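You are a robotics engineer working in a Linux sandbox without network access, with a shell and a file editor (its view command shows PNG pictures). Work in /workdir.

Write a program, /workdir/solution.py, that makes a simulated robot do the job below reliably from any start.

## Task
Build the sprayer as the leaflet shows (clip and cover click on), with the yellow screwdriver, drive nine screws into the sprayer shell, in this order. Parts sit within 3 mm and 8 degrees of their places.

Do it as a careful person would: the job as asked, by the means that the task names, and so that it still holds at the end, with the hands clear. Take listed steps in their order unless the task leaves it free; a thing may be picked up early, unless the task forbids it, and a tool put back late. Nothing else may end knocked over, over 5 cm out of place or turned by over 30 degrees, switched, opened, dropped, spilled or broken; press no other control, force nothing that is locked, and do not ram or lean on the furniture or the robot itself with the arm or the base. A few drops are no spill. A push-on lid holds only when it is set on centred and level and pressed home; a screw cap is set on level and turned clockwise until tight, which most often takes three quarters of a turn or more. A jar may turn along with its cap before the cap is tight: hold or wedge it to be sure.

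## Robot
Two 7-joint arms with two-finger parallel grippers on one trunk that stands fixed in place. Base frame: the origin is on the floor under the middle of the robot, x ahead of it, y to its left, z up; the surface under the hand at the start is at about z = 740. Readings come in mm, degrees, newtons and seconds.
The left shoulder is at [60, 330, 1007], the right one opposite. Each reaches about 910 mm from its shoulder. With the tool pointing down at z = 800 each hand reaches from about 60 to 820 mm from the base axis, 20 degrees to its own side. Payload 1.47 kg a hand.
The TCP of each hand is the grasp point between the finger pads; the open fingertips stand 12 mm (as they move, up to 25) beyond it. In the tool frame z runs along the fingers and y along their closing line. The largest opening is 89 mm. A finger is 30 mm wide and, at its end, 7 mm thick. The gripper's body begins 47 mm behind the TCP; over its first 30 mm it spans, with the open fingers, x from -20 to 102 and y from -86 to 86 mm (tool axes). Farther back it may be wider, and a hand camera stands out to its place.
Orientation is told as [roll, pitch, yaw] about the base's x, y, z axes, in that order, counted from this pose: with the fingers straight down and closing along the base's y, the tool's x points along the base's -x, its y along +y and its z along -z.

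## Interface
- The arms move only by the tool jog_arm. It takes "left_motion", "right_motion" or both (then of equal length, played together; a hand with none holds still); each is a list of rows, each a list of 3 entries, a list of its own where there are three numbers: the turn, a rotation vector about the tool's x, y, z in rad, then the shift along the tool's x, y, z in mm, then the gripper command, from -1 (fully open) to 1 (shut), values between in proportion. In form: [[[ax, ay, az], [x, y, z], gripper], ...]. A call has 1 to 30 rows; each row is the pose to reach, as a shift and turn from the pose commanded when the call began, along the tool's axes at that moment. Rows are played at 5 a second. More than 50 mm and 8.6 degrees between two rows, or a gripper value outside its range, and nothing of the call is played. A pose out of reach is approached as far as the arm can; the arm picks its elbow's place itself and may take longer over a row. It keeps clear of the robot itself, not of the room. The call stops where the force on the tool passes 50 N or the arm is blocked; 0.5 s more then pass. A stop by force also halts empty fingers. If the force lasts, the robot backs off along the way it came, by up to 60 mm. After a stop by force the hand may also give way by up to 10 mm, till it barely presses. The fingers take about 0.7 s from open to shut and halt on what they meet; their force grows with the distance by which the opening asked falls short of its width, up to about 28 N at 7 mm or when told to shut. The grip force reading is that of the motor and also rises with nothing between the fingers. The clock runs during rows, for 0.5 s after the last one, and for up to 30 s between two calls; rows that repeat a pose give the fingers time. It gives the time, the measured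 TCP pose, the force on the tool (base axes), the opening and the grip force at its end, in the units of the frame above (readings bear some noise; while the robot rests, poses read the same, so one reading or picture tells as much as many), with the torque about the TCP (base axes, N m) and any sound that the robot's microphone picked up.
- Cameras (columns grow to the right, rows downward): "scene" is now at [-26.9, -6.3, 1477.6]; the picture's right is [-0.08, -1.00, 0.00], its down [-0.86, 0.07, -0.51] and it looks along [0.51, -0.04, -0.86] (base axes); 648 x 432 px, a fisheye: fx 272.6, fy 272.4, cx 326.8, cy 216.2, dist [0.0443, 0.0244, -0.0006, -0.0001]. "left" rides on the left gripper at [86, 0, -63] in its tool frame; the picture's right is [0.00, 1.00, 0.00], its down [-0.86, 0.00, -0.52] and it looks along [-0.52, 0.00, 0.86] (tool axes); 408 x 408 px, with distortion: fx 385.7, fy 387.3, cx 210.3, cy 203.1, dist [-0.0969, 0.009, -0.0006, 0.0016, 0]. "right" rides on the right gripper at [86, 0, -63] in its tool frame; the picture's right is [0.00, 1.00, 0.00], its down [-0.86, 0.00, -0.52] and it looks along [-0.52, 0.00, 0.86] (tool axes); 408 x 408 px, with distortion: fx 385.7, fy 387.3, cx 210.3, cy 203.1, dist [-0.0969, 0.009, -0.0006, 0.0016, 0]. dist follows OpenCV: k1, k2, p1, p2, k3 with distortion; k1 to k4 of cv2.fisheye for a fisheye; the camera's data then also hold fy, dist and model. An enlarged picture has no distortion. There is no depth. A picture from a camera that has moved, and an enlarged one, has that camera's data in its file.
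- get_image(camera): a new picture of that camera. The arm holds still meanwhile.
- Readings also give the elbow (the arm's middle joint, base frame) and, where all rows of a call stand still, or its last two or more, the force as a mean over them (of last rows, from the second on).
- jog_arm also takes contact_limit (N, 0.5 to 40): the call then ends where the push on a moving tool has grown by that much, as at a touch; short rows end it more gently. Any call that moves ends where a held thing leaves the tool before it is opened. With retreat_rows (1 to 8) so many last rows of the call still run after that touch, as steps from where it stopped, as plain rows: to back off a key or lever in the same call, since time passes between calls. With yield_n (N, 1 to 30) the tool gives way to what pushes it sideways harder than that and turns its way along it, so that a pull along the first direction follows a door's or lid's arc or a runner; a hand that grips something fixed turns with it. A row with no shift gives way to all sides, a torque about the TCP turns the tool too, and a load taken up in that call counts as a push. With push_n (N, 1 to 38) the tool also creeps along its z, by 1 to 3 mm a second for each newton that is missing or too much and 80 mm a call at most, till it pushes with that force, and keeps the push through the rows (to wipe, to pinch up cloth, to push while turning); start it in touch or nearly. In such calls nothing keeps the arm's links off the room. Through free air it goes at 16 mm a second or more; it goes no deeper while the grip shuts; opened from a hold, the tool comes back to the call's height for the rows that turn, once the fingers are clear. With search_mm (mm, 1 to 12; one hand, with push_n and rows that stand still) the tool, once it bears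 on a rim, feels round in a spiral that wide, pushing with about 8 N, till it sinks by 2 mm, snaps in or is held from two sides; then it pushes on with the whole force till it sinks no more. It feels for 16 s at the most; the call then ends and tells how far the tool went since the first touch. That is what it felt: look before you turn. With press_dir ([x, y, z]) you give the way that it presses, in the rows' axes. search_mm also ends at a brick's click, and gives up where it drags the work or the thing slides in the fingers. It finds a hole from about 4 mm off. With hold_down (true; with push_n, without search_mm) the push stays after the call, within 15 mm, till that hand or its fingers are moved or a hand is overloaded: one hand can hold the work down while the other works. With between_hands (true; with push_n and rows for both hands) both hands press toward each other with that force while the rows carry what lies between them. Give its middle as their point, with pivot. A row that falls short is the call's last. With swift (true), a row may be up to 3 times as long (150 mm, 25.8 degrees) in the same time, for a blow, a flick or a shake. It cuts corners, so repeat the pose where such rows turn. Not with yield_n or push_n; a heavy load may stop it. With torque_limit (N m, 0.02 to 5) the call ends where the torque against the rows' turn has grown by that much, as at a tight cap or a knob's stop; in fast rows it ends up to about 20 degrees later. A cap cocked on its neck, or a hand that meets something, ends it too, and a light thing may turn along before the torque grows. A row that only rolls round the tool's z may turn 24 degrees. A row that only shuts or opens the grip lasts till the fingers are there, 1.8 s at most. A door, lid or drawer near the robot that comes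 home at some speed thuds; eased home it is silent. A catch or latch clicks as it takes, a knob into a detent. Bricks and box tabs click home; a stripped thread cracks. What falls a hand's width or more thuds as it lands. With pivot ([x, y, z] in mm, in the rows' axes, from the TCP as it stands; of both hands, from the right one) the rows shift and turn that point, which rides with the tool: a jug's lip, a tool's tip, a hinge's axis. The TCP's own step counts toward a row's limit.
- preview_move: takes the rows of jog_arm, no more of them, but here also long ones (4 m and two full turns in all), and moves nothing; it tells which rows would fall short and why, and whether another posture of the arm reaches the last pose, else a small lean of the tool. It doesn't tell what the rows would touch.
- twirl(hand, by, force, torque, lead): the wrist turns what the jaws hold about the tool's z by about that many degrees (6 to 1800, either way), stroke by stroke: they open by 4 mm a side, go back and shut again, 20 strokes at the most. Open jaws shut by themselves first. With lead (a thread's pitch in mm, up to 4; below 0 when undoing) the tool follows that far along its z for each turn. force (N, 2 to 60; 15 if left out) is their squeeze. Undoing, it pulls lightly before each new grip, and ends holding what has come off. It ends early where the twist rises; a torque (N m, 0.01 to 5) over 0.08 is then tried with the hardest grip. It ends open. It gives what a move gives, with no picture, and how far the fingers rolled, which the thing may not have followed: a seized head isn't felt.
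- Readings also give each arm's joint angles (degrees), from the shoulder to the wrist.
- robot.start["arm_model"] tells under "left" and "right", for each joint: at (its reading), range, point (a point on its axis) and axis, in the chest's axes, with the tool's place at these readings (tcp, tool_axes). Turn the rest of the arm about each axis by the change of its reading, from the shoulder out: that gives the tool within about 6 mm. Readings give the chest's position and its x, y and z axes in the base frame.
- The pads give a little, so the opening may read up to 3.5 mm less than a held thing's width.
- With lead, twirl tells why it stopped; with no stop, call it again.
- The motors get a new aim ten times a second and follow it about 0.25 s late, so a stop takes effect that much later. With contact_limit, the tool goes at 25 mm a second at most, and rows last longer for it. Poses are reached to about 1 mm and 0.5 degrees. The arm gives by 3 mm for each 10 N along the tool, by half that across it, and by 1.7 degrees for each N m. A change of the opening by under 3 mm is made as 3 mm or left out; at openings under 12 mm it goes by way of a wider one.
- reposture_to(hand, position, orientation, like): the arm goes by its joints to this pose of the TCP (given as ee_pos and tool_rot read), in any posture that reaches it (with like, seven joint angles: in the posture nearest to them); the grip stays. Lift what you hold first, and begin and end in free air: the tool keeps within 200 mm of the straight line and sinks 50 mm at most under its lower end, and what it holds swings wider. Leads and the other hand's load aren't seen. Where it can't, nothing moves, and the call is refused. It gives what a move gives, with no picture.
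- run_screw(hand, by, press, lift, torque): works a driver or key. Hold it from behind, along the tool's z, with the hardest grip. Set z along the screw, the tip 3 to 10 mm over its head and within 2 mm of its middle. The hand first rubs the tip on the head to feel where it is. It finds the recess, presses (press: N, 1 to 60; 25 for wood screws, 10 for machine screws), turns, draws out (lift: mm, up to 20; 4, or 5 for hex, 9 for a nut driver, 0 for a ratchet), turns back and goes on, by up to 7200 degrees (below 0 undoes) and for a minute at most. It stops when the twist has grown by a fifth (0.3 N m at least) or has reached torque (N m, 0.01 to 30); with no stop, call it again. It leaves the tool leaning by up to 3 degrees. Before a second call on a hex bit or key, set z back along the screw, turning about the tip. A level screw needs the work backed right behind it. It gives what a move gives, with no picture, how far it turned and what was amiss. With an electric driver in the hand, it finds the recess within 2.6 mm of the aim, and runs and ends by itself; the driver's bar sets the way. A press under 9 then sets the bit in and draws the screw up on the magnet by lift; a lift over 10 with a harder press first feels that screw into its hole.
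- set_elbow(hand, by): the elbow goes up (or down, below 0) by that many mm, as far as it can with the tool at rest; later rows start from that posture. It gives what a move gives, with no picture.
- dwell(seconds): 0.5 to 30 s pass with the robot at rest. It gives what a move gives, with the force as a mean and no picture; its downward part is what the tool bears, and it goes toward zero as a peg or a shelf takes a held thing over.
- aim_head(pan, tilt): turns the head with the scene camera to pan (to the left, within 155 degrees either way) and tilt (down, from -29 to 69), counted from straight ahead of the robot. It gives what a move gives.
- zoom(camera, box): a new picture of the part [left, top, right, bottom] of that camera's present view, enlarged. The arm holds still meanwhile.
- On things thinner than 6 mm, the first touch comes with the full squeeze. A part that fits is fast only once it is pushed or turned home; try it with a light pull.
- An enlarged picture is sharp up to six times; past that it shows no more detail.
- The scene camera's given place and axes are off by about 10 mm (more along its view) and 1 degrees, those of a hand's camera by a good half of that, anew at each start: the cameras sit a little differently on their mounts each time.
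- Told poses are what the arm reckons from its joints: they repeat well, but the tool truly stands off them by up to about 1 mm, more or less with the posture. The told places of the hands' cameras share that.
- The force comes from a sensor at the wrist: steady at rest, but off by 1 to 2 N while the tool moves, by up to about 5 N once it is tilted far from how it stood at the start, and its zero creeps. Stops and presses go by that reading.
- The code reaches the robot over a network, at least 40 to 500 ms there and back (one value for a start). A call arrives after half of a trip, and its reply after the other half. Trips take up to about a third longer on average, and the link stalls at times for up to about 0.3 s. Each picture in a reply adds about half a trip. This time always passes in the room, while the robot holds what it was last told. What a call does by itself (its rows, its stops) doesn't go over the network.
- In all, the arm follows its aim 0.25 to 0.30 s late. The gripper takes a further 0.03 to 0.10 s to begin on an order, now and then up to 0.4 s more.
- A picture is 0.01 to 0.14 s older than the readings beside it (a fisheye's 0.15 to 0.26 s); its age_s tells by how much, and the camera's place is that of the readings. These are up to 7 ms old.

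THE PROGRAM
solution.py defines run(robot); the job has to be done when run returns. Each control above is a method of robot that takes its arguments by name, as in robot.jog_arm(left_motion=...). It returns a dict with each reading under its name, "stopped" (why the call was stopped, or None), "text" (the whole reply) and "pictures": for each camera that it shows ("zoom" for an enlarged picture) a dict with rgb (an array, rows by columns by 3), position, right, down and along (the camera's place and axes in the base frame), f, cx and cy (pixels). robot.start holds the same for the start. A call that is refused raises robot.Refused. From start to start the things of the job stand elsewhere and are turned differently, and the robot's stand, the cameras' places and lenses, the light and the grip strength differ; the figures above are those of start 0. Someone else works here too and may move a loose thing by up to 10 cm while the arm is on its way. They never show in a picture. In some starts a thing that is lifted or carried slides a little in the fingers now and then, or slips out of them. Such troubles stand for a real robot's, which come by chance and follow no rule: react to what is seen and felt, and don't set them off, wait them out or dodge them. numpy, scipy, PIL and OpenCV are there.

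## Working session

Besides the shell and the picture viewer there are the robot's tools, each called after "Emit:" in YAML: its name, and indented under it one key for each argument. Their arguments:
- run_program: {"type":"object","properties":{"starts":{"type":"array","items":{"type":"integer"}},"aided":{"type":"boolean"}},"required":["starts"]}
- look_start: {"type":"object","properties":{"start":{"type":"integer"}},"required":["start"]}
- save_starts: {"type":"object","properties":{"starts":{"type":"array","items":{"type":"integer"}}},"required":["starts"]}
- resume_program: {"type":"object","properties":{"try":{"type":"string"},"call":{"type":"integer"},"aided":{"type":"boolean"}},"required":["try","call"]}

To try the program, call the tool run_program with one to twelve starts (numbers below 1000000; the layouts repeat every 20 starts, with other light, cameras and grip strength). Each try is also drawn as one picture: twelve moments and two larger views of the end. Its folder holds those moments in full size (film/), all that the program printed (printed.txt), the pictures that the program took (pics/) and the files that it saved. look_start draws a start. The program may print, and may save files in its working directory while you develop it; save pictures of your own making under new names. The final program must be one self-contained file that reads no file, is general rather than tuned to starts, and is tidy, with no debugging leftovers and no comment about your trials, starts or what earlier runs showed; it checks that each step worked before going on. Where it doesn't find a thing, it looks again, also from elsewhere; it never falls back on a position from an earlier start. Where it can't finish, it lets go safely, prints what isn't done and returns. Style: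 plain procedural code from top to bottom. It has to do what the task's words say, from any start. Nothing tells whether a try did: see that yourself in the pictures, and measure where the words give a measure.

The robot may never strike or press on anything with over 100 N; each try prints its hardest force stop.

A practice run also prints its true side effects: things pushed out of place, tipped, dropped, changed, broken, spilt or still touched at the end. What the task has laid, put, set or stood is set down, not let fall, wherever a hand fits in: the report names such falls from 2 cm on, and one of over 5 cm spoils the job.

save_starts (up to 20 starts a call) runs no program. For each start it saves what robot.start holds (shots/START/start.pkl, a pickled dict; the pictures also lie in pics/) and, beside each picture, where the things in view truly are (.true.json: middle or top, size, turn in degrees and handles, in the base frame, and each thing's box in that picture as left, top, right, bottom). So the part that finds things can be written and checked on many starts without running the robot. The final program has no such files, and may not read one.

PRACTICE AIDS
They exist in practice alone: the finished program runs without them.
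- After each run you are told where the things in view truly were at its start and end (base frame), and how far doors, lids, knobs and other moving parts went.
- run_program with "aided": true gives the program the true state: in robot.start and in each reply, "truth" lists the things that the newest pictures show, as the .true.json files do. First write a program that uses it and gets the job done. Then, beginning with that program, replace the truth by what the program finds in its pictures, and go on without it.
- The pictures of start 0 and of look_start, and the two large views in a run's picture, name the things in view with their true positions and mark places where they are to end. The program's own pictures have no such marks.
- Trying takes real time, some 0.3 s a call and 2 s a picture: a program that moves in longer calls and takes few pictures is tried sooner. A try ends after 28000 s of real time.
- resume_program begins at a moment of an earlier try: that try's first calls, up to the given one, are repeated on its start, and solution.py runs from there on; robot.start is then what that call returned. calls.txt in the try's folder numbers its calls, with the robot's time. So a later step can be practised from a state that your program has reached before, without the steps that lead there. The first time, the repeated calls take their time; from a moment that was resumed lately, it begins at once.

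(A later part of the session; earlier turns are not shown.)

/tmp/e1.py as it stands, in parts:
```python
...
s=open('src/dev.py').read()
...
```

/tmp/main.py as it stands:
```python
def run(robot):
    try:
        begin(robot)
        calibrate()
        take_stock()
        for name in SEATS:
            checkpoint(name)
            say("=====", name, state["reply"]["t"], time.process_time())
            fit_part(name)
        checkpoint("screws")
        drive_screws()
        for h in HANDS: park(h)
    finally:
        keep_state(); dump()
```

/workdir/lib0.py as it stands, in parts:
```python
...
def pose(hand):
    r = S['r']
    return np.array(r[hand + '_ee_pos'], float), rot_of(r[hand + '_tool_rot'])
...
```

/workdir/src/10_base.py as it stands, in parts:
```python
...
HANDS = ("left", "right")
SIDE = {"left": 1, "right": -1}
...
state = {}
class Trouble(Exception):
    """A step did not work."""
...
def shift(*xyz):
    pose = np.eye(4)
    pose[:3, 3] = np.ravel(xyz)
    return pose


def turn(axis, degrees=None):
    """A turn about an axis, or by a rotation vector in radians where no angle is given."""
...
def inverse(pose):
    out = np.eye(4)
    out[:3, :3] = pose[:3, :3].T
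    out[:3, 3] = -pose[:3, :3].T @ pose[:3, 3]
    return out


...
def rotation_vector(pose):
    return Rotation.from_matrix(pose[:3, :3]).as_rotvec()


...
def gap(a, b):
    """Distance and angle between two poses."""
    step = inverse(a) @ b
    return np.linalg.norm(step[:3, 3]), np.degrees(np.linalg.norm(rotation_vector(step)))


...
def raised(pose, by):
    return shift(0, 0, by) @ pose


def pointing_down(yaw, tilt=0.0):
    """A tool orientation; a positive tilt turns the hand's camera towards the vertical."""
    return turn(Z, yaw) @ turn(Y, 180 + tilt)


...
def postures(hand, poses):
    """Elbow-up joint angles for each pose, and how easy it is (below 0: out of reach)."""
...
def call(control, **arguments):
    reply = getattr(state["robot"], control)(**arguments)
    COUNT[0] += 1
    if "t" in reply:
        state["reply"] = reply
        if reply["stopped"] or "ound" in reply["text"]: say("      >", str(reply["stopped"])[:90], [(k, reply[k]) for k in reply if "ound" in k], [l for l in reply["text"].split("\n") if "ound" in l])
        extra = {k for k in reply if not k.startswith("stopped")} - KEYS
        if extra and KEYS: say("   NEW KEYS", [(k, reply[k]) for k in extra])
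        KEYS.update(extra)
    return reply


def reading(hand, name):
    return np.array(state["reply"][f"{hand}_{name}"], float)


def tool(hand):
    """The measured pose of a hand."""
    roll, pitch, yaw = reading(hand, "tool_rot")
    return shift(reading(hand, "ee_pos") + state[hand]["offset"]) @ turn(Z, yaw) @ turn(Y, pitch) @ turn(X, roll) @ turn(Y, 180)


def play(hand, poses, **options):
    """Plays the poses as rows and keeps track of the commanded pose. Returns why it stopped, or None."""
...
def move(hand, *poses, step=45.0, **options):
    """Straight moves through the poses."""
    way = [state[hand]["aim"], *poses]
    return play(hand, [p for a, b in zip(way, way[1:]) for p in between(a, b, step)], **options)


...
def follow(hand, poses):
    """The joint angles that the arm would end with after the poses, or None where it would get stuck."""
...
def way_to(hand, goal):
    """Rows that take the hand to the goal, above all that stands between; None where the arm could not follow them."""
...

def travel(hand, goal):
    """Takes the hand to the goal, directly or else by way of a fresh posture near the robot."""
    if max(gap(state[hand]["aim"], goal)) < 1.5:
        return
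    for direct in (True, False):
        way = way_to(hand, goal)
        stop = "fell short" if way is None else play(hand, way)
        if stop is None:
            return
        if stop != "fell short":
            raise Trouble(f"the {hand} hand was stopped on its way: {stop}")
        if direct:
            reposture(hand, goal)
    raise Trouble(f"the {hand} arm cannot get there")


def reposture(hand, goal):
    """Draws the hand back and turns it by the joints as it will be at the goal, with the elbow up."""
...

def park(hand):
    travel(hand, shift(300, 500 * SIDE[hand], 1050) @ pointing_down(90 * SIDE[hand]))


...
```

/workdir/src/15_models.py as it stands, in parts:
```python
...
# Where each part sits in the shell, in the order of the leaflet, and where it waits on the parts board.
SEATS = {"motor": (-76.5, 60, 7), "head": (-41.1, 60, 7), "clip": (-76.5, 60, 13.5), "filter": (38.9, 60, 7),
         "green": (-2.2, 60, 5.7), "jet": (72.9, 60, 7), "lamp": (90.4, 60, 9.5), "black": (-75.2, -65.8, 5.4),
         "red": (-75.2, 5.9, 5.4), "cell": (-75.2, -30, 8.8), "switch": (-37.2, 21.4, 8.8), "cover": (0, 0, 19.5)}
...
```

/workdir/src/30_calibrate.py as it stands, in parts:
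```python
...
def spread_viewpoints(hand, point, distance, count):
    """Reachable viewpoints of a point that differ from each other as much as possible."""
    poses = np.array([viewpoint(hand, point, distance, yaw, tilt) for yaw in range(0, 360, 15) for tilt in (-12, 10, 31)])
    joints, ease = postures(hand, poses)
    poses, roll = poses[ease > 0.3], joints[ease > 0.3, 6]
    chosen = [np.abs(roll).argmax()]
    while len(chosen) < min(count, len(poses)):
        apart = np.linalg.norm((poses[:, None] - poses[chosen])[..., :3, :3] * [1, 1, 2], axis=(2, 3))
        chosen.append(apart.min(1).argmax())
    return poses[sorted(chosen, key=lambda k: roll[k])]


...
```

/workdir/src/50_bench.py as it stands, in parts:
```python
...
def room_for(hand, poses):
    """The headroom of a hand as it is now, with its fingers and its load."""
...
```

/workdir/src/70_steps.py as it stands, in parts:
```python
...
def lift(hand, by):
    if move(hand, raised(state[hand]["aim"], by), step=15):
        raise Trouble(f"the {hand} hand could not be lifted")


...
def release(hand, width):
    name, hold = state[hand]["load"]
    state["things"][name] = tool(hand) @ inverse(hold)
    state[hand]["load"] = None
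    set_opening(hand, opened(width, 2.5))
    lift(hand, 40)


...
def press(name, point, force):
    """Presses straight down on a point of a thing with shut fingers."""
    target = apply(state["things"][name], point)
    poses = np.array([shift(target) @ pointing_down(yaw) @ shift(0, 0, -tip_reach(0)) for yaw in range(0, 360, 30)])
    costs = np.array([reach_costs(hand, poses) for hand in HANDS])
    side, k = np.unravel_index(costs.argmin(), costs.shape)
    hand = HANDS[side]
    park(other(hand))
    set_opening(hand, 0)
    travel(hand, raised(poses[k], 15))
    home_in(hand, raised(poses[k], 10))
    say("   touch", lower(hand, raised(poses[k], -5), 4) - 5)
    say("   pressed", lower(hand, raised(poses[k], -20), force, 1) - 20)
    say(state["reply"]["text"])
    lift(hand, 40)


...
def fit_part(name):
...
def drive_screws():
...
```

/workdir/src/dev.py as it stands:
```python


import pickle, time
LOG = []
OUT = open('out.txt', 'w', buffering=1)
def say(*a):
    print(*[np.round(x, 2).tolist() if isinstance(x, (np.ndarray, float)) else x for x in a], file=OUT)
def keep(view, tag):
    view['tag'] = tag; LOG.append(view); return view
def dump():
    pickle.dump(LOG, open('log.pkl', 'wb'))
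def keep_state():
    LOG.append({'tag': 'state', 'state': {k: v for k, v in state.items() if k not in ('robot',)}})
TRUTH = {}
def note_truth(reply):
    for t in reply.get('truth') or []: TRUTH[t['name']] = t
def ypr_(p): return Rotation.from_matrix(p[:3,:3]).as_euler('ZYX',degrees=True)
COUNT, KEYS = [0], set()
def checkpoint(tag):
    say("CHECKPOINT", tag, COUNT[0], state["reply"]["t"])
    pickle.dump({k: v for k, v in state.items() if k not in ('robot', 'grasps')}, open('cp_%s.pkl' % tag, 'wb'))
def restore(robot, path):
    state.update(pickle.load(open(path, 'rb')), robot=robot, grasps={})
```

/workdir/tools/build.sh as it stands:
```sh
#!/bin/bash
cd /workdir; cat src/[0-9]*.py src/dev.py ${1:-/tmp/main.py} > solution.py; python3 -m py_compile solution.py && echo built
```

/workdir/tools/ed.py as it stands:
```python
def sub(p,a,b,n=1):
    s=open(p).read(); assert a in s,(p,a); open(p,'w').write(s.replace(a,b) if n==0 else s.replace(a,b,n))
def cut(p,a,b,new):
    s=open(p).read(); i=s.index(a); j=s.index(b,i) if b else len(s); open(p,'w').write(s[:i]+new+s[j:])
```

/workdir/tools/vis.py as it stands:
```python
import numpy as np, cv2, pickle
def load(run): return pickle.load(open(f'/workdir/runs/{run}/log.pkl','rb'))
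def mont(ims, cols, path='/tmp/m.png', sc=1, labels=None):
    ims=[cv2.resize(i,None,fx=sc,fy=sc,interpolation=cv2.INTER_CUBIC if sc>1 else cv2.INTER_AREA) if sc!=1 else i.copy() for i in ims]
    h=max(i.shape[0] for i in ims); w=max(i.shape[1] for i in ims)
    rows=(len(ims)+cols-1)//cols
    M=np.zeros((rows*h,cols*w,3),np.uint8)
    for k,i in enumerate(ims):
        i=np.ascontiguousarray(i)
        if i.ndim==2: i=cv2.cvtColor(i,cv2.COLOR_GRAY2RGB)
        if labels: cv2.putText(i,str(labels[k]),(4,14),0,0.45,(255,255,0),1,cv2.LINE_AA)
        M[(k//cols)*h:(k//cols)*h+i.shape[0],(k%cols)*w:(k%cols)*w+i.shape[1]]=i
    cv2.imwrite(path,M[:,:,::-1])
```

```bash
cd /workdir && grep -v "home\|in hand" runs/016_start0/out.txt | cut -c1-220 | grep -v "^left_\|^right_\|^chest\|^head pan"; ls runs/016_start0
```

```text
CHECKPOINT clip 0 147.0
===== clip 147.0 0.94
reposture right [70.1, -88.4, -39.4, 127.7, -52.2, 126.5, -58.2] [70.27, 44.39, -3.76, 72.49, -9.57, 67.12, -68.47]
   NEW KEYS [("right joints allow a turn about the tool's z of", [360.0, -140.0]), ('left_mean force', [-0.02, -0.21, -0.11]), ('right_mean force', [0.36, -0.13, -0.15])]
inspect clip right 1.92 [372.29, 223.76, 746.09] [86.27, -89.7, -135.43] moved [0.59, 2.09] ground [0.09, 0.3]
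 plan clip right False 6.14 31.6 0.0 hold [20.88, 0.0, 0.0] [-1.0, 0.0, -0.0] tool z [0.0, -0.0, -1.0] goal [376.0, 28.0, 746.0]
  hover 1.9 [0.62, -0.34, 0.0] 0.02
   lower 5 False off [0.49, -0.27, -0.22] F [0.3, -0.3, 0.1]
  width 31.6 31.6 28.4 [0.2, -0.2, -0.2] off [0.39, -0.27, -0.32]
      > stopped in row 5 (right hand): the force on the tool changed by as much as was asked; the  [] []
   lower 3 True off [-0.73, 1.55, 2.6] F [0.4, -0.5, 0.3]
   placed [-0.71, 1.6, -0.4]
inspect clip right 1.9 [374.8, 29.96, 746.21] [-52.9, -89.25, -7.59] moved [2.31, 0.9] ground [0.21, 0.75]
 plan clip right True 4.92 31.6 0.0 hold [19.94, 0.0, 21.47] [-0.42, 0.0, -0.91] tool z [0.45, -0.79, -0.42] goal [612.57, -22.95, 785.15]
  hover 1.82 [-0.34, -0.32, 0.0] 0.17
   lower 5 False off [-0.63, -0.14, -0.37] F [0.9, -0.4, 0.7]
  width 31.6 31.6 27.9 [1.0, -0.6, 0.7] off [-0.73, -0.24, -0.47]
      > stopped in row 5 (right hand): the force on the tool changed by as much as was asked; the  [] []
   lower 7 True off [-0.42, 0.07, 2.6] F [0.4, 0.0, 0.4]
   placed [-0.4, 0.18, -0.3]
 seated clip 1.86 [0.43, -0.25, 0.61] [0.42, 0.16, -0.16]
reposture left [37.0, -60.7, -42.6, 132.2, -36.5, 98.6, -83.5] [32.57, 44.52, 0.01, 74.63, -0.0, 60.86, -147.43]
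      > stopped in row 3 (left hand): the force on the tool changed by as much as was asked; the c [] []
   lower 4 True off [-0.17, -0.49, 5.47] F [-0.6, 0.4, 0.4]
   touch 0.47
   NEW KEYS [('heard', 'snap')]
   lower 30 False off [1.23, -0.89, 18.67] F [-9.1, 7.1, 26.0]
   pressed -1.33
t: 246.9
left joints allow a turn about the tool's z of: [40.0, -350.0]
 seated clip 1.93 [0.31, -0.05, -1.44] [0.45, 1.32, 0.03]
CHECKPOINT filter 60 260.5
===== filter 260.5 15.89
inspect filter left 1.73 [561.69, 232.77, 758.91] [-95.53, -0.09, 0.0] moved [1.58, 0.18] ground [1.02, 0.09]
 plan filter left True 2.8 30 0.0 hold [0.0, -4.86, 27.56] [0.0, 0.17, -0.98] tool z [0.17, -0.02, -0.98] goal [612.87, -138.35, 778.65]
  hover 1.95 [-0.59, 0.56, 0.0] 0.01
   lower 5 False off [-0.27, -0.15, -0.03] F [-0.3, 0.0, 0.2]
  width 29.9 30 28.0 [-0.4, -0.2, 0.0] off [-0.37, -0.05, -0.13]
   lower 7 False off [0.65, -0.48, 1.54] F [-0.1, -0.4, 2.1]
   placed [0.7, -0.57, -1.45]
 seated filter 1.85 [0.03, 1.01, -0.16] [0.86, 0.36, -0.0]
CHECKPOINT green 83 296.4
===== green 296.4 18.0
inspect green left 1.67 [614.62, 90.65, 763.34] [-95.79, -0.23, 0.35] moved [1.1, 0.45] ground [0.34, 0.42]
 plan green right True 1.23 1.6 0.0 hold [5.3, 0.0, 26.15] [-0.09, 0.0, -1.0] tool z [0.01, 0.09, -1.0] goal [612.76, -97.25, 777.35]
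  hover 1.56 [-0.08, 0.4, -0.0] 0.12
   lower 5 False off [0.01, -0.13, 0.43] F [0.4, -0.1, 0.0]
  width 1.7 1.6 23.7 [0.4, 0.0, 0.0] off [0.01, -0.23, 0.43]
   lower 7 False off [0.62, 0.23, 2.54] F [-1.1, -0.7, 4.3]
   placed [0.67, 0.28, -0.45]
 seated green 1.53 [0.2, 0.67, 0.54] [-0.01, 0.15, 4.18]
CHECKPOINT jet 107 335.0
===== jet 335.0 20.02
inspect jet left 1.79 [555.73, 173.12, 755.75] [-95.53, -0.26, 0.0] moved [1.49, 0.29] ground [0.76, 0.26]
 plan jet left True 4.46 14 0.0 hold [-3.5, 0.0, 25.91] [0.57, 0.0, -0.82] tool z [-0.06, -0.57, -0.82] goal [612.96, -172.35, 778.65]
  hover 1.91 [-0.13, 0.8, 0.0] 0.23
   lower 5 False off [-0.25, 0.35, -0.48] F [0.0, 0.5, 0.1]
  width 13.9 14 28.2 [-0.2, 0.4, 0.5] off [-0.25, 0.45, -0.18]
   lower 7 False off [0.34, 0.09, 1.74] F [0.1, 0.4, 2.3]
   placed [0.39, 0.04, -1.25]
 seated jet 1.7 [0.53, -0.19, -0.1] [1.0, -0.55, 0.0]
CHECKPOINT lamp 130 371.7
===== lamp 371.7 21.82
inspect lamp left 1.78 [547.51, 94.49, 761.27] [-95.54, 0.1, -0.07] moved [1.51, 0.2] ground [0.28, 0.12]
 plan lamp right True 1.25 1.6 0.0 hold [0.0, 0.0, 30.51] [0.0, -0.0, -1.0] tool z [-0.0, 0.0, -1.0] goal [613.01, -189.85, 781.15]
  hover 1.73 [-0.35, -0.87, -0.0] 0.18
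   lower 5 False off [-0.16, 0.13, -0.34] F [0.4, -0.2, -0.2]
  width 1.7 1.6 24.2 [0.3, -0.2, -0.1] off [-0.16, 0.13, -0.34]
   lower 7 False off [0.56, 0.1, 1.74] F [-0.6, -0.8, 4.3]
   placed [0.56, 0.21, -1.26]
 seated lamp 1.45 [0.53, 0.07, -0.41] [0.44, -0.62, -0.21]
CHECKPOINT black 153 406.6
===== black 406.6 24.35
inspect black left 1.66 [460.06, 197.36, 761.93] [-95.88, 0.29, 0.6] moved [1.87, 0.73] ground [0.06, 0.66]
 plan black right True 3.12 16 0.0 hold [0.0, 12.0, 30.3] [0.0, -0.0, -1.0] tool z [-0.0, 0.0, -1.0] goal [486.77, -24.59, 777.05]
  hover 1.85 [-0.93, -0.4, -0.0] 0.06
   lower 5 False off [-0.18, -0.59, -0.42] F [0.4, -0.2, 0.0]
  width 16.0 16 27.9 [0.5, -0.1, 0.1] off [-0.28, -0.69, -0.52]
      > stopped in row 5 (right hand): the force on the tool changed by as much as was asked; the  [] []
   lower 7 True off [0.73, 0.31, 3.14] F [0.7, -0.2, 0.5]
   placed [0.79, 0.42, 0.12]
 seated black 1.76 [-0.1, 0.51, -0.41] [0.38, -0.87, -0.25]
CHECKPOINT red 177 444.8
===== red 444.8 26.89
inspect red left 1.82 [509.53, 191.99, 762.57] [-95.91, 0.15, 0.21] moved [1.57, 0.37] ground [0.58, 0.26]
 plan red left True 2.81 16 0.0 hold [0.0, -6.0, 30.3] [0.0, -0.0, -1.0] tool z [-0.0, 0.0, -1.0] goal [558.47, -24.4, 777.05]
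  hover 1.88 [-0.56, 0.35, -0.0] 0.07
   lower 5 False off [-0.51, -0.3, -0.87] F [-0.2, 0.3, -0.5]
  width 16.0 16 27.6 [-0.3, 0.4, -0.4] off [-0.61, -0.3, -0.87]
reposture left [140.1, -22.7, -122.0, 128.0, -28.5, 43.2, 31.7] [35.78, 33.15, 0.01, 91.37, -0.0, 55.49, 35.94]
TROUBLE the left arm cannot get there
calls.txt
cp_black.pkl
cp_clip.pkl
cp_filter.pkl
cp_green.pkl
cp_jet.pkl
cp_lamp.pkl
cp_red.pkl
film
film.png
log.pkl
out.txt
pics
printed.txt
solution.py
```

```bash
cd /workdir && cat > /tmp/t2.py <<'EOF'
exec(open('/workdir/tools/lib.py').read())
import time,warnings; warnings.simplefilter('ignore')
state.update(pickle.load(open('runs/015_start0/cp_clip.pkl','rb'))); state['grasps']={}
for k,v in state['arm_model']['left'].items(): print(k,np.array(v))
for z in (800,900,950,1000,1050):
    print(z,[ (r,np.round(postures('left',shift(60+r,330,z)@pointing_down(90))[0][0][[1,3,5]]).tolist()) for r in (250,300,350,400,450,500,550,600)])
ims=[cv2.imread(f'shots/{s}/pics/000_scene.png')[:,:,::-1] for s in range(20)]
mont(ims,4,sc=0.7,labels=list(range(20)))
EOF
python3 /tmp/t2.py
```

```text
at [  60.13  -31.73  -32.51  118.11  -16.43   89.45 -148.16]
range [[-175.  175.]
 [-116.  118.]
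 [-175.  175.]
 [  -3.  181.]
 [-175.  175.]
 [ -95.  178.]
 [-175.  175.]]
point [[ 60.  330.    0. ]
 [ 60.  330.    0. ]
 [-16.8 463.6 249.2]
 [ 26.5 445.  272.5]
 [329.6 282.7 343.6]
 [329.6 282.7 343.6]
 [394.2 242.6 246.6]]
axis [[ 0.    0.   -1.  ]
 [ 0.87  0.5   0.  ]
 [ 0.26 -0.46 -0.85]
 [ 0.5   0.82 -0.28]
 [-0.85  0.53  0.01]
 [ 0.53  0.85  0.  ]
 [-0.   -0.    1.  ]]
slides [False False False False False False False]
tcp [394.2 242.6  96.8]
tool_axes [[-1. -0. -0.]
 [-0.  1.  0.]
 [ 0.  0. -1.]]
800 [(250, [-25.0, 172.0, 32.0]), (300, [-13.0, 163.0, 30.0]), (350, [-4.0, 153.0, 30.0]), (400, [5.0, 143.0, 32.0]), (450, [12.0, 133.0, 35.0]), (500, [20.0, 121.0, 39.0]), (550, [28.0, 109.0, 43.0]), (600, [36.0, 95.0, 49.0])]
900 [(250, [-42.0, 164.0, 59.0]), (300, [-29.0, 156.0, 54.0]), (350, [-18.0, 147.0, 51.0]), (400, [-8.0, 138.0, 51.0]), (450, [1.0, 127.0, 52.0]), (500, [10.0, 116.0, 54.0]), (550, [19.0, 104.0, 57.0]), (600, [28.0, 90.0, 62.0])]
950 [(250, [-46.0, 157.0, 69.0]), (300, [-33.0, 150.0, 63.0]), (350, [-22.0, 142.0, 61.0]), (400, [-12.0, 133.0, 59.0]), (450, [-3.0, 123.0, 60.0]), (500, [7.0, 112.0, 62.0]), (550, [16.0, 99.0, 65.0]), (600, [26.0, 85.0, 69.0])]
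1000 [(250, [-47.0, 149.0, 77.0]), (300, [-35.0, 143.0, 72.0]), (350, [-25.0, 135.0, 69.0]), (400, [-15.0, 127.0, 68.0]), (450, [-5.0, 117.0, 68.0]), (500, [5.0, 106.0, 69.0]), (550, [14.0, 93.0, 72.0]), (600, [25.0, 78.0, 77.0])]
1050 [(250, [-46.0, 141.0, 85.0]), (300, [-35.0, 135.0, 81.0]), (350, [-25.0, 128.0, 78.0]), (400, [-15.0, 119.0, 76.0]), (450, [-6.0, 110.0, 76.0]), (500, [4.0, 99.0, 77.0]), (550, [14.0, 85.0, 80.0]), (600, [26.0, 68.0, 85.0])]
```

View /tmp/m.png

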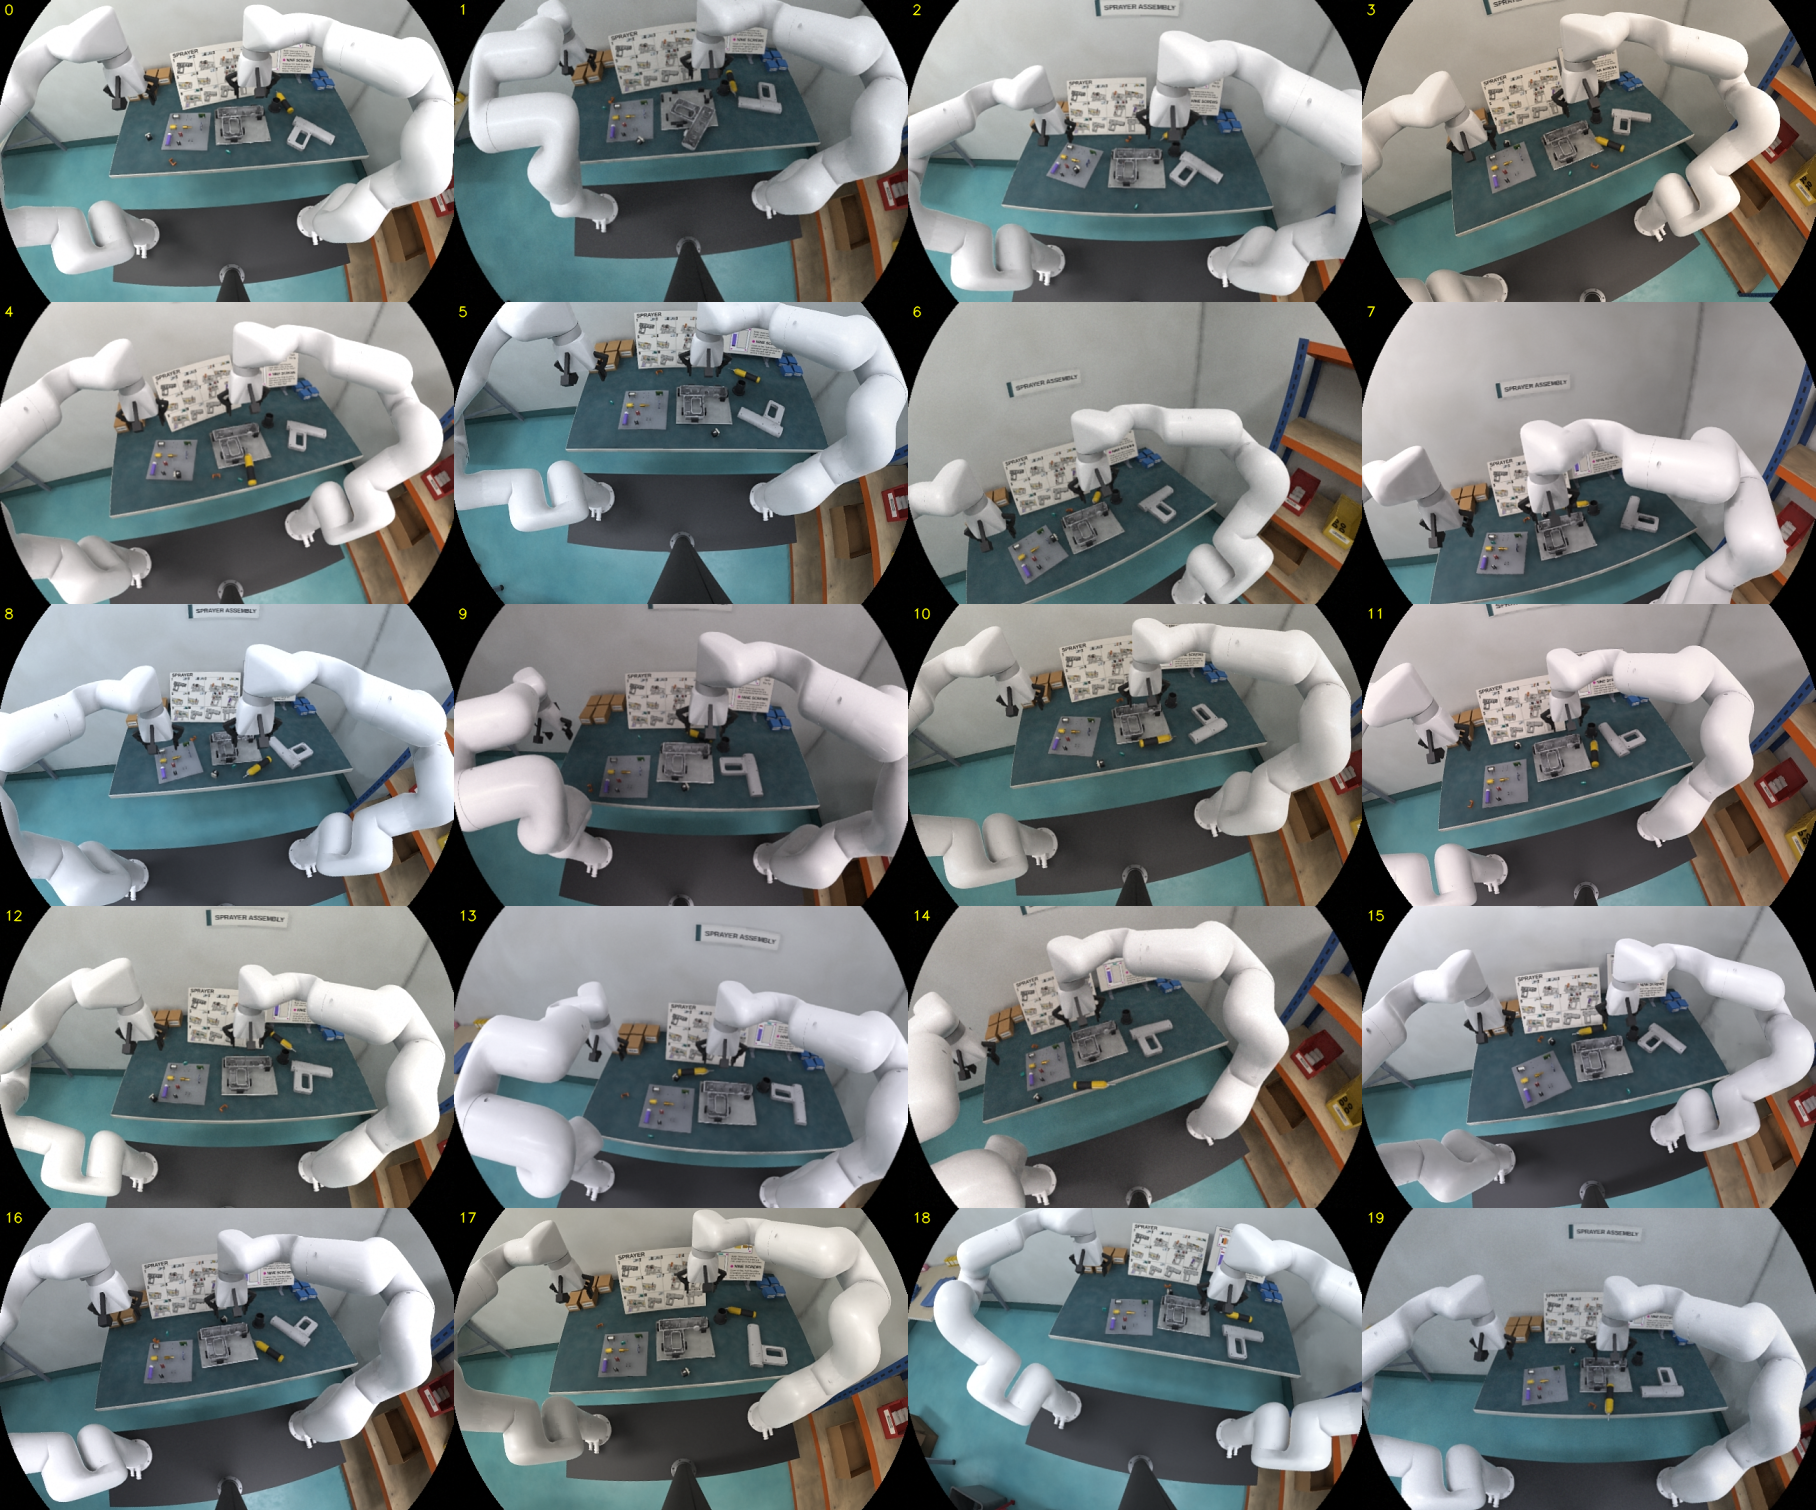

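```bash
cd /workdir && cat > /tmp/main_x.py <<'EOF'
def run(robot):
    try:
        restore(robot, '/workdir/runs/015_start0/cp_clip.pkl')
        def show(t,h): say(t,h,reading(h,'joint angles'),reading(h,'elbow'),'want',postures(h,tool(h))[0][0], state['reply']['t'], tool(h)[:3,3])
        for h in HANDS:
            show('start',h)
            r=call('set_elbow',hand=h,by=400); show('elbow',h); say(r['text'][-300:])
        h='left'
        park('right')
        for p,yaw in (((450,200,850),60),((600,-50,850),120),((400,100,850),-100),((560,260,850),100),((380,230,950),150),((600,-150,850),100),((300,500,1050),90)):
            goal=shift(p)@pointing_down(yaw)
            way=way_to(h,goal)
            if way is not None:
                steps=[inverse(state[h]['aim'])@w for w in way][:30]
                r=robot.preview_move(**{h+'_motion':[[rotation_vector(s).tolist(), s[:3, 3].tolist(), -1] for s in steps]})
                say('preview',r, 'mine',follow(h,way))
            travel(h,goal); show('at',h)
            r=call('set_elbow',hand=h,by=400); show('elbow',h)
        steps=[turn(Z,a) for a in (90,180,270,359)]
        r=robot.preview_move(**{h+'_motion':[[(np.radians(a)*Z).tolist(), [0,0,0], -1] for a in (-90,-180,-270)]}); say(r)
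        r=robot.preview_move(**{h+'_motion':[[[0,0,0], [0,-900,0], -1]]}); say(r)
    finally:
        keep_state(); dump()
EOF
tools/build.sh /tmp/main_x.py
```

```text
built
```

Emit:
resume_program:
  try: "015_start0"
  call: 136

```text
start 0: the program crashed; ended at 181 s after 22 calls; force stops 0; side effects: none; picture: runs/017_start0/film.png
truly, at the start (base frame, mm): pump motor middle [628.0, 226.0, 760.0], turned -107.0 degrees; pump head middle [517.0, 357.0, 753.0], turned 29.0 degrees; green circuit board middle [612.0, 91.0, 763.0], turned -96.0 degrees; line filter middle [562.0, 233.0, 758.0], turned -107.0 degrees; brass jet middle [554.0, 162.0, 755.0], turned 85.0 degrees; blue lamp board middle [547.0, 94.0, 761.0], turned -96.0 degrees; red contact middle [509.0, 192.0, 762.0], turned -96.0 degrees; black contact middle [459.0, 197.0, 762.0], turned -96.0 degrees; sprayer cell middle [489.0, 250.0, 757.0], turned -96.0 degrees; teal micro switch middle [400.0, -25.0, 750.0], turned 58.0 degrees; orange motor clip middle [373.0, 224.0, 746.0], turned 131.0 degrees; sprayer cover middle [447.0, -427.0, 753.0], turned -128.0 degrees; yellow screwdriver middle [699.0, -346.0, 757.0], turned -75.0 degrees; sprayer shell middle [553.0, -100.0, 771.0], turned -90.0 degrees; grey parts board middle [544.0, 166.0, 749.0], turned -96.0 degrees; leaflet middle [819.0, 9.0, 873.0], turned -79.0 degrees
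truly, at the end (base frame, mm): pump motor middle [613.0, -23.0, 778.0], turned -78.0 degrees; pump head middle [612.0, -59.0, 778.0], turned -90.0 degrees; green circuit board middle [612.0, 91.0, 763.0], turned -96.0 degrees; line filter middle [562.0, 233.0, 758.0], turned -75.0 degrees; brass jet middle [554.0, 162.0, 755.0], turned 83.0 degrees; sprayer cell middle [489.0, 250.0, 757.0], turned -96.0 degrees; sprayer cover middle [447.0, -427.0, 753.0], turned -128.0 degrees; yellow screwdriver middle [699.0, -346.0, 757.0], turned -75.0 degrees; sprayer shell middle [553.0, -100.0, 771.0], turned -90.0 degrees; grey parts board middle [544.0, 166.0, 749.0], turned -96.0 degrees
Traceback (most recent call last):
  File "solution.py", line 1714, in run
    travel(h,goal); show('at',h)
    ~~~~~~^^^^^^^^
  File "solution.py", line 277, in travel
    raise Trouble(f"the {hand} arm cannot get there")
<run_path>.Trouble: the left arm cannot get there
```

```bash
cd /workdir && cut -c1-600 runs/017_start0/out.txt
```

```text
start left [42.9, 49.5, -27.0, 62.5, 33.7, 75.4, 74.6] [262.0, 175.0, 1162.0] want [25.5, 46.69, 3.84, 63.57, 10.09, 70.48, 84.81] 147.0 [632.1, -23.95, 881.72]
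elbow left [38.7, 48.0, -19.1, 63.0, 27.6, 73.5, 76.8] [267.0, 185.9, 1165.9] want [25.53, 46.65, 3.85, 63.54, 10.09, 70.48, 84.66] 148.4 [632.1, -24.35, 882.42]
: [0.0, 0.05, -0.01]
right_gripper_width: 88.7
right_grip_force: 0.0
right_joint angles: [70.1, -88.4, -39.4, 127.7, -52.2, 126.5, -58.2]
right_elbow: [-8.1, -616.1, 1055.9]
chest position: [0.0, 0.1, 1006.9]
chest axes: [[1.0, 0.0, 0.0], [0.0, 1.0, 0.0], [0.0, 0.0, 1.0]]
head pan, tilt: [0.0, 55.1]
start right [70.1, -88.4, -39.4, 127.7, -52.2, 126.5, -58.2] [-8.1, -616.1, 1055.9] want [-35.18, -36.85, -0.03, 135.71, -0.18, 81.02, -124.77] 148.4 [299.1, -499.45, 1050.07]
   NEW KEYS [('right hand out of reach, approached as far as the arm can', 'row 1')]
elbow right [-18.5, -37.8, -12.1, 135.4, -7.6, 81.8, -117.0] [-75.0, -296.1, 1269.9] want [-35.09, -36.93, -0.03, 135.73, -0.18, 81.09, -125.08] 150.6 [299.0, -498.85, 1050.27]
 angles: [-18.5, -37.8, -12.1, 135.4, -7.6, 81.8, -117.0]
right_elbow: [-75.0, -296.1, 1269.9]
right hand out of reach, approached as far as the arm can: row 1
chest position: [0.1, 0.2, 1006.9]
chest axes: [[1.0, 0.0001, -0.0001], [-0.0001, 1.0, 0.0], [0.0001, 0.0, 1.0]]
head pan, tilt: [0.0, 55.1]
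preview {'stopped': None, 'text': 'left hand would fall short: row 23 (row 23: joint 7 at its end (1 is at the shoulder); short by 1.0 mm and 30.0 degrees; another posture of the arm reaches the last pose)', 'left hand would fall short': 'row 23 (row 23: joint 7 at its end (1 is at the shoulder); short by 1.0 mm and 30.0 degrees; another posture of the arm reaches the last pose)', 'pictures': {}} mine [25.93, -0.68, -7.49, 138.89, -0.13, 41.79, -101.46]
   NEW KEYS [("left joints allow a turn about the tool's z of", [90.0, -250.0])]
at left [22.8, -0.8, -4.4, 139.1, -0.1, 41.5, -101.4] [105.9, 314.9, 1300.9] want [18.44, -0.75, 0.02, 139.01, 0.06, 41.55, -101.5] 157.8 [450.2, 199.75, 850.12]
elbow left [22.8, -0.8, -4.4, 139.1, -0.1, 41.5, -101.4] [105.9, 314.9, 1300.9] want [18.44, -0.77, 0.02, 139.03, 0.06, 41.55, -101.49] 158.7 [450.1, 199.75, 850.12]
preview {'stopped': None, 'text': 'every row is in reach', 'every row is in reach': '', 'pictures': {}} mine [38.24, 44.62, -4.72, 71.73, 3.69, 63.8, -26.75]
at left [39.0, 44.8, -6.2, 71.5, 5.1, 64.1, -27.5] [252.9, 180.9, 1177.8] want [34.98, 44.68, 0.07, 71.41, 0.15, 64.01, -24.94] 161.1 [600.7, -49.65, 850.42]
elbow left [39.0, 44.5, -6.1, 72.0, 5.1, 63.7, -27.7] [251.9, 182.0, 1179.1] want [34.95, 44.39, 0.1, 71.95, 0.22, 63.58, -25.18] 162.0 [600.2, -49.55, 850.42]
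preview {'stopped': None, 'text': 'every row is in reach', 'every row is in reach': '', 'pictures': {}} mine [65.18, -0.89, -31.08, 138.99, -0.69, 41.78, 114.61]
at left [63.9, -1.0, -29.8, 139.3, -1.0, 41.3, 114.7] [101.1, 305.0, 1301.0] want [34.06, -0.85, -0.05, 139.23, -0.18, 41.36, 114.15] 166.5 [400.7, 100.65, 849.72]
elbow left [63.8, -1.0, -29.8, 139.3, -0.9, 41.4, 114.6] [101.1, 305.0, 1301.0] want [34.03, -0.76, -0.03, 139.12, -0.12, 41.47, 113.99] 167.4 [400.8, 100.55, 849.62]
preview {'stopped': None, 'text': 'every row is in reach', 'every row is in reach': '', 'pictures': {}} mine [34.71, 17.01, -28.09, 118.19, 10.82, 47.22, -79.73]
at left [34.0, 16.8, -27.4, 118.3, 10.5, 47.2, -79.8] [181.0, 278.0, 1274.0] want [7.96, 15.1, 0.02, 118.32, 0.04, 46.69, -72.35] 173.2 [559.8, 259.95, 850.12]
elbow left [34.1, 16.8, -27.5, 118.3, 10.5, 47.2, -79.7] [181.0, 278.0, 1274.0] want [7.96, 15.02, 0.0, 118.43, 0.0, 46.56, -72.14] 174.2 [559.8, 260.15, 850.22]
preview {'stopped': None, 'text': 'every row is in reach', 'every row is in reach': '', 'pictures': {}} mine [39.75, -27.13, -20.35, 144.03, -10.34, 62.02, -3.63]
at left [39.2, -27.2, -19.9, 144.2, -10.1, 61.9, -4.0] [2.1, 401.0, 1290.0] want [17.34, -25.39, 0.0, 144.2, 0.01, 61.19, -12.76] 176.4 [380.1, 230.15, 950.22]
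elbow left [39.2, -27.1, -19.9, 144.1, -10.1, 61.9, -4.0] [2.1, 401.0, 1290.0] want [17.34, -25.39, 0.0, 144.2, 0.01, 61.19, -12.76] 177.3 [380.1, 230.15, 950.22]
reposture left [39.2, -27.1, -19.9, 144.1, -10.1, 61.9, -4.0] [41.64, 68.31, 0.02, 38.0, -0.01, 82.64, -38.36]
   NEW KEYS [('right_mean force', [0.29, -0.17, -0.06]), ('left_mean force', [-0.08, 0.05, -0.11])]
```

```bash
cd /workdir && cat > /tmp/e3.py <<'EOF'
exec(open('/workdir/tools/ed.py').read())
p='src/10_base.py'
cut(p,'def travel(','def park(','''def reposture(hand, pose):
    """Takes the arm by its joints to a pose in free air, with the elbow up. Returns whether it went."""
    say("reposture", hand, reading(hand, "joint angles"), postures(hand, pose)[0][0], pose[:3, 3])
    angles = Rotation.from_matrix((pose @ turn(Y, 180))[:3, :3]).as_euler("xyz", degrees=True)
    try:
        call("reposture_to", hand=hand, position=(pose[:3, 3] - state[hand]["offset"]).tolist(), orientation=angles.tolist(),
             like=postures(hand, pose)[0][0].tolist())
    except state["robot"].Refused:
        say("  refused")
        return False
    say("   ->", reading(hand, "joint angles"), gap(pose, tool(hand)))
    state[hand]["aim"] = pose if max(gap(pose, tool(hand))) < 3 else tool(hand)
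    return True


def rise(hand, room):
    """Goes straight up until the hand has so much room below it."""
    for by in range(0, 200, 20):
        if room_for(hand, [raised(state[hand]["aim"], by)])[0] > room:
            break
    if by:
        move(hand, raised(state[hand]["aim"], by))


def travel(hand, goal):
    """Takes the hand to the goal, directly or else by way of a fresh posture near the robot."""
    if max(gap(state[hand]["aim"], goal)) < 1.5:
        return
    if abs(reading(hand, "joint angles")[2]) > 45:
        rise(hand, 70)
        reposture(hand, state[hand]["aim"])
    for near in (None, (420, 260, 980), (330, 380, 1020), (500, 330, 960)):
        if near is not None:
            say("via", near)
            back, turned = (shift(np.multiply(near, [1, SIDE[hand], 1]) - pose[:3, 3]) @ pose for pose in (state[hand]["aim"], goal))
            rise(hand, 70)
            move(hand, back)
            reposture(hand, turned)
        way = way_to(hand, goal)
        stop = "fell short" if way is None else play(hand, way)
        if stop is None:
            return
        if stop != "fell short":
            raise Trouble(f"the {hand} hand was stopped on its way: {stop}")
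    raise Trouble(f"the {hand} arm cannot get there")


''')
sub('src/30_calibrate.py','''    poses, roll = poses[ease > 0.3], joints[ease > 0.3, 6]''','''    good = (ease > 0.3) & ((poses @ state[hand]["mount"])[:, 0, 3] < point[0] + 110)
    poses, roll = poses[good], joints[good, 6]''')
sub('src/15_models.py','"clip": (-76.5, 60, 13.5)','"clip": (-76.5, 60, 12.5)')
sub('src/10_base.py','''        if reply["stopped"] or "ound" in reply["text"]: say("      >", str(reply["stopped"])[:90], [(k, reply[k]) for k in reply if "ound" in k], [l for l in reply["text"].split("\\n") if "ound" in l])
''','''        if reply["stopped"] and "as much as was asked" not in reply["stopped"] or "heard" in reply: say("      >", str(reply["stopped"])[:150], "HEARD", reply.get("heard"))
''')
sub('src/70_steps.py','''    say(state["reply"]["text"])
    lift(hand, 40)''','''    lift(hand, 40)''')
sub('src/70_steps.py','''        say(state["reply"]["text"])
''','')
EOF
python3 /tmp/e3.py; sed -n '/^def call/,/^def reading/p' src/10_base.py
cat > /tmp/main_r.py <<'EOF'
def run(robot):
    try:
        restore(robot, '/workdir/runs/016_start0/cp_red.pkl')
        names = list(SEATS)
        for name in names[names.index('red'):]:
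            checkpoint(name)
            say("=====", name, state["reply"]["t"], time.process_time())
            fit_part(name)
        checkpoint("screws")
        drive_screws()
        for h in HANDS: park(h)
    finally:
        keep_state(); dump()
EOF
tools/build.sh /tmp/main_r.py; head -3 runs/016_start0/calls.txt; grep -n " 444\.\| 445\." runs/016_start0/calls.txt
```

```text
def call(control, **arguments):
    reply = getattr(state["robot"], control)(**arguments)
    COUNT[0] += 1
    if "t" in reply:
        state["reply"] = reply
        if reply["stopped"] and "as much as was asked" not in reply["stopped"] or "heard" in reply: say("      >", str(reply["stopped"])[:150], "HEARD", reply.get("heard"))
        extra = {k for k in reply if not k.startswith("stopped")} - KEYS
        if extra and KEYS: say("   NEW KEYS", [(k, reply[k]) for k in extra])
        KEYS.update(extra)
    return reply


def reading(hand, name):
built
1 3.1 s jog_arm
2 7.0 s jog_arm
3 8.1 s aim_head
312:312 444.8 s jog_arm
313:313 444.9 s zoom
```

Emit:
resume_program:
  try: "016_start0"
  call: 313

```text
start 0: the program crashed; ended at 666 s after 129 calls; force stops 0; side effects: none; picture: runs/018_start0/film.png
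truly, at the start (base frame, mm): pump motor middle [628.0, 226.0, 760.0], turned -107.0 degrees; pump head middle [517.0, 357.0, 753.0], turned 29.0 degrees; green circuit board middle [612.0, 91.0, 763.0], turned -96.0 degrees; line filter middle [562.0, 233.0, 758.0], turned -107.0 degrees; brass jet middle [554.0, 162.0, 755.0], turned 85.0 degrees; blue lamp board middle [547.0, 94.0, 761.0], turned -96.0 degrees; red contact middle [509.0, 192.0, 762.0], turned -96.0 degrees; black contact middle [459.0, 197.0, 762.0], turned -96.0 degrees; sprayer cell middle [489.0, 250.0, 757.0], turned -96.0 degrees; teal micro switch middle [400.0, -25.0, 750.0], turned 58.0 degrees; orange motor clip middle [373.0, 224.0, 746.0], turned 131.0 degrees; sprayer cover middle [447.0, -427.0, 753.0], turned -128.0 degrees; yellow screwdriver middle [699.0, -346.0, 757.0], turned -75.0 degrees; sprayer shell middle [553.0, -100.0, 771.0], turned -90.0 degrees; grey parts board middle [544.0, 166.0, 749.0], turned -96.0 degrees; leaflet middle [819.0, 9.0, 873.0], turned -79.0 degrees
truly, at the end (base frame, mm): pump motor middle [614.0, -23.0, 778.0], turned -75.0 degrees; pump head middle [613.0, -59.0, 778.0], turned -90.0 degrees; sprayer cover middle [554.0, -100.0, 791.0], turned -90.0 degrees; yellow screwdriver middle [699.0, -346.0, 757.0], turned -75.0 degrees; sprayer shell middle [554.0, -100.0, 771.0], turned -90.0 degrees; leaflet middle [820.0, 10.0, 873.0], turned -79.0 degrees; screw stock box middle [828.0, -620.0, 760.0], turned -85.0 degrees; screw stock box middle [908.0, -610.0, 760.0], turned -92.0 degrees
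Traceback (most recent call last):
  File "solution.py", line 1720, in run
    drive_screws()
    ~~~~~~~~~~~~^^
  File "solution.py", line 1670, in drive_screws
    hand = carry["hand"]
           ~~~~~^^^^^^^^
TypeError: 'NoneType' object is not subscriptable
```

```bash
cd /workdir && grep -v "home" runs/018_start0/out.txt | cut -c1-220
```

```text
CHECKPOINT red 0 444.8
===== red 444.8 1.13
reposture right [-90.0, -50.2, 98.3, 107.6, 62.4, 80.3, 48.9] [22.11, 15.97, 5.17, 112.39, 13.32, 53.06, 78.9] [505.94, -59.04, 878.49]
   -> [21.6, 16.1, 5.7, 112.0, 13.1, 53.5, 79.0] (np.float64(0.5454079831925253), np.float64(0.22557255849925753))
   NEW KEYS [("right joints allow a turn about the tool's z of", [360.0, -140.0])]
   NEW KEYS [("left joints allow a turn about the tool's z of", [130.0, -250.0])]
reposture left [132.2, -29.3, -99.8, 125.3, -48.5, 60.8, -59.7] [31.25, 6.21, -5.01, 128.24, -15.99, 46.07, -82.53] [488.3, 158.55, 864.53]
   -> [31.5, 6.1, -5.3, 128.4, -16.1, 45.8, -82.7] (np.float64(0.32934445956066905), np.float64(0.26691391054872793))
inspect red left 1.63 [509.93, 192.23, 762.28] [-95.92, -0.01, 0.31] moved [1.94, 0.41] ground [0.28, 0.31]
 plan red left True 2.81 16 0.0 hold [0.0, -6.0, 30.3] [0.0, -0.0, -1.0] tool z [-0.0, 0.0, -1.0] goal [558.47, -24.4, 777.05]
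   NEW KEYS [('left_mean force', [-0.26, 0.32, -0.5]), ('right_mean force', [0.5, -0.31, -0.06])]
  hover 1.8 [-1.14, 0.01, 0.0] 0.05
   lower 5 False off [0.28, 0.1, 0.03] F [-0.4, 0.3, -0.3]
  width 16.0 16 28.2 [-0.3, 0.3, -0.3] off [0.38, -0.0, 0.13]
   in hand red 0.95 0.565118 [-0.09, -0.25, -0.0] [-0.02, 0.35, -0.01]
   in hand red 1.0 0.6497989 [0.24, 0.07, 0.38] [0.02, -0.52, -0.0]
   lower 7 False off [-0.04, -0.54, 2.94] F [-1.5, 1.2, 3.8]
   placed [0.12, -0.64, -0.03]
 seated red 1.72 [0.05, 0.85, 0.22] [0.28, 0.03, -0.18]
CHECKPOINT cell 25 483.2
===== cell 483.2 3.13
inspect cell left 1.8 [488.37, 250.98, 757.74] [-95.9, 0.0, -0.92] moved [1.61, 0.91] ground [0.75, 0.92]
 plan cell left True 2.25 18 0.0 hold [0.0, 0.0, 23.37] [0.0, -0.0, -1.0] tool z [-0.0, 0.0, -1.0] goal [522.57, -24.49, 780.45]
  hover 1.91 [-0.06, -0.38, -0.0] 0.26
   lower 5 False off [0.2, -0.05, 0.06] F [-0.2, 0.2, -0.3]
  width 18.0 18 27.7 [-0.3, 0.2, -0.3] off [0.2, -0.05, -0.14]
   in hand cell 0.99 0.8709432 [0.17, -0.21, -0.0] [-0.03, -0.15, 0.08]
   in hand cell 0.91 0.73351514 [0.16, -0.19, -0.35] [-0.03, -0.04, 0.04]
   lower 7 False off [0.03, 0.04, 2.14] F [-0.8, 0.9, 3.2]
   placed [-0.01, -0.04, -0.86]
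 seated cell 1.81 [-0.61, 1.49, -0.04] [-0.04, 0.0, 0.65]
CHECKPOINT switch 47 511.3
===== switch 511.3 4.72
inspect switch right 1.92 [399.95, -24.89, 750.11] [58.07, -0.02, -0.33] moved [0.21, 0.49] ground [0.39, 0.33]
 plan switch left True 1.1 6.4 0.0 hold [-0.0, 0.0, 23.85] [0.0, 0.0, -1.0] tool z [0.0, 0.0, -1.0] goal [574.07, -62.36, 780.45]
  hover 1.82 [-0.15, -0.09, 0.0] 0.16
   lower 5 False off [-0.71, -0.37, -0.33] F [-0.2, 0.0, -0.2]
  width 6.5 6.4 27.8 [-0.2, 0.2, 0.0] off [-0.71, -0.37, -0.33]
   in hand switch 0.95 0.10669717 [-0.01, -0.25, 0.0] [-0.17, -0.24, -0.0]
   in hand switch 0.95 -0.3123238 [-0.37, 0.05, -0.46] [-0.2, 0.22, 0.13]
   lower 7 False off [0.53, -0.08, 2.55] F [0.8, 0.8, 2.8]
   placed [0.61, -0.12, -0.45]
 seated switch 1.74 [0.53, 0.62, 0.39] [0.01, -0.18, -2.67]
CHECKPOINT cover 72 555.6
===== cover 555.6 8.45
reposture left [-3.7, 42.1, 59.3, 95.5, -52.1, 61.2, -108.2] [45.17, 26.4, -3.87, 98.5, -8.7, 46.44, -132.72] [534.95, -62.55, 883.44]
   -> [43.2, 26.3, -1.6, 98.7, -10.1, 46.4, -131.8] (np.float64(0.1374624516251359), np.float64(0.03535571375925167))
inspect cover right 2 [446.53, -425.91, 753.11] [-128.33, -0.01, -0.32] moved [1.35, 0.36] ground [0.39, 0.32]
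 plan cover right True 0.59 15 0.0 hold [-9.5, -18.41, 14.7] [0.0, -0.09, -1.0] tool z [-0.07, 0.05, -1.0] goal [552.77, -99.61, 791.15]
  hover 1.6 [0.77, -0.41, 0.0] 0.06
   lower 5 False off [0.43, 0.49, 0.17] F [0.5, -0.3, -0.4]
  width 15.0 15 27.3 [0.6, -0.3, 0.0] off [0.83, 0.69, 0.27]
   in hand cover 0.62 -0.32018867 [0.8, 0.35, 0.0] [-0.37, -2.05, 1.13]
   in hand cover 0.59 -0.32896486 [1.22, 0.08, -0.26] [0.34, -0.84, 1.54]
   watch cover 6.74 11 [0.33, 0.68, 0.85] [0.23, -0.11, -0.23]
   lower 7 True off [0.81, 0.15, 3.84] F [0.4, -0.2, 0.5]
   placed [0.84, 0.22, 0.83]
 seated cover 2 [-0.57, 0.66, 1.41] [0.03, 0.13, -0.04]
   lower 4 True off [0.38, 0.4, 5.92] F [0.1, -0.4, 0.6]
   touch 0.92
      > stopped in row 19 (right hand): the force on the tool changed by as much as was asked; the commanded pose now lies on the row's line, as far along as  HEARD snap
   NEW KEYS [('heard', 'snap')]
   lower 30 True off [0.38, 0.3, 19.92] F [-0.9, -1.1, 2.4]
   pressed -0.08
   lower 4 True off [-0.78, 0.27, 5.37] F [0.0, 0.3, 0.7]
   touch 0.37
   lower 30 True off [-0.48, 0.07, 20.37] F [-0.3, 1.3, 1.8]
   pressed 0.37
reposture left [165.3, -51.6, -104.3, 93.1, -51.3, 76.8, -111.2] [38.47, 23.91, -0.0, 96.2, -0.01, 59.89, -141.5] [512.54, -29.42, 901.94]
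   -> [38.0, 23.7, 0.6, 96.6, -0.5, 59.7, -140.9] (np.float64(1.0043470797051084), np.float64(0.27519028209284907))
reposture right [90.7, 28.6, -60.7, 92.9, 13.3, 73.6, -90.6] [46.02, 16.86, -4.01, 93.27, -10.98, 73.07, -74.18] [492.97, 6.78, 981.26]
   -> [47.3, 16.9, -5.6, 93.0, -10.4, 73.2, -74.9] (np.float64(0.9110910910022978), np.float64(0.2568727487732651))
 seated cover 2 [-0.34, -0.07, -0.53] [-0.04, -0.12, -0.24]
CHECKPOINT screws 125 658.5
inspect driver right 1.59 [699.27, -346.3, 756.09] [15.4, 0.11, -0.0] moved [2.3, 0.35] ground [0.91, 0.11]
```

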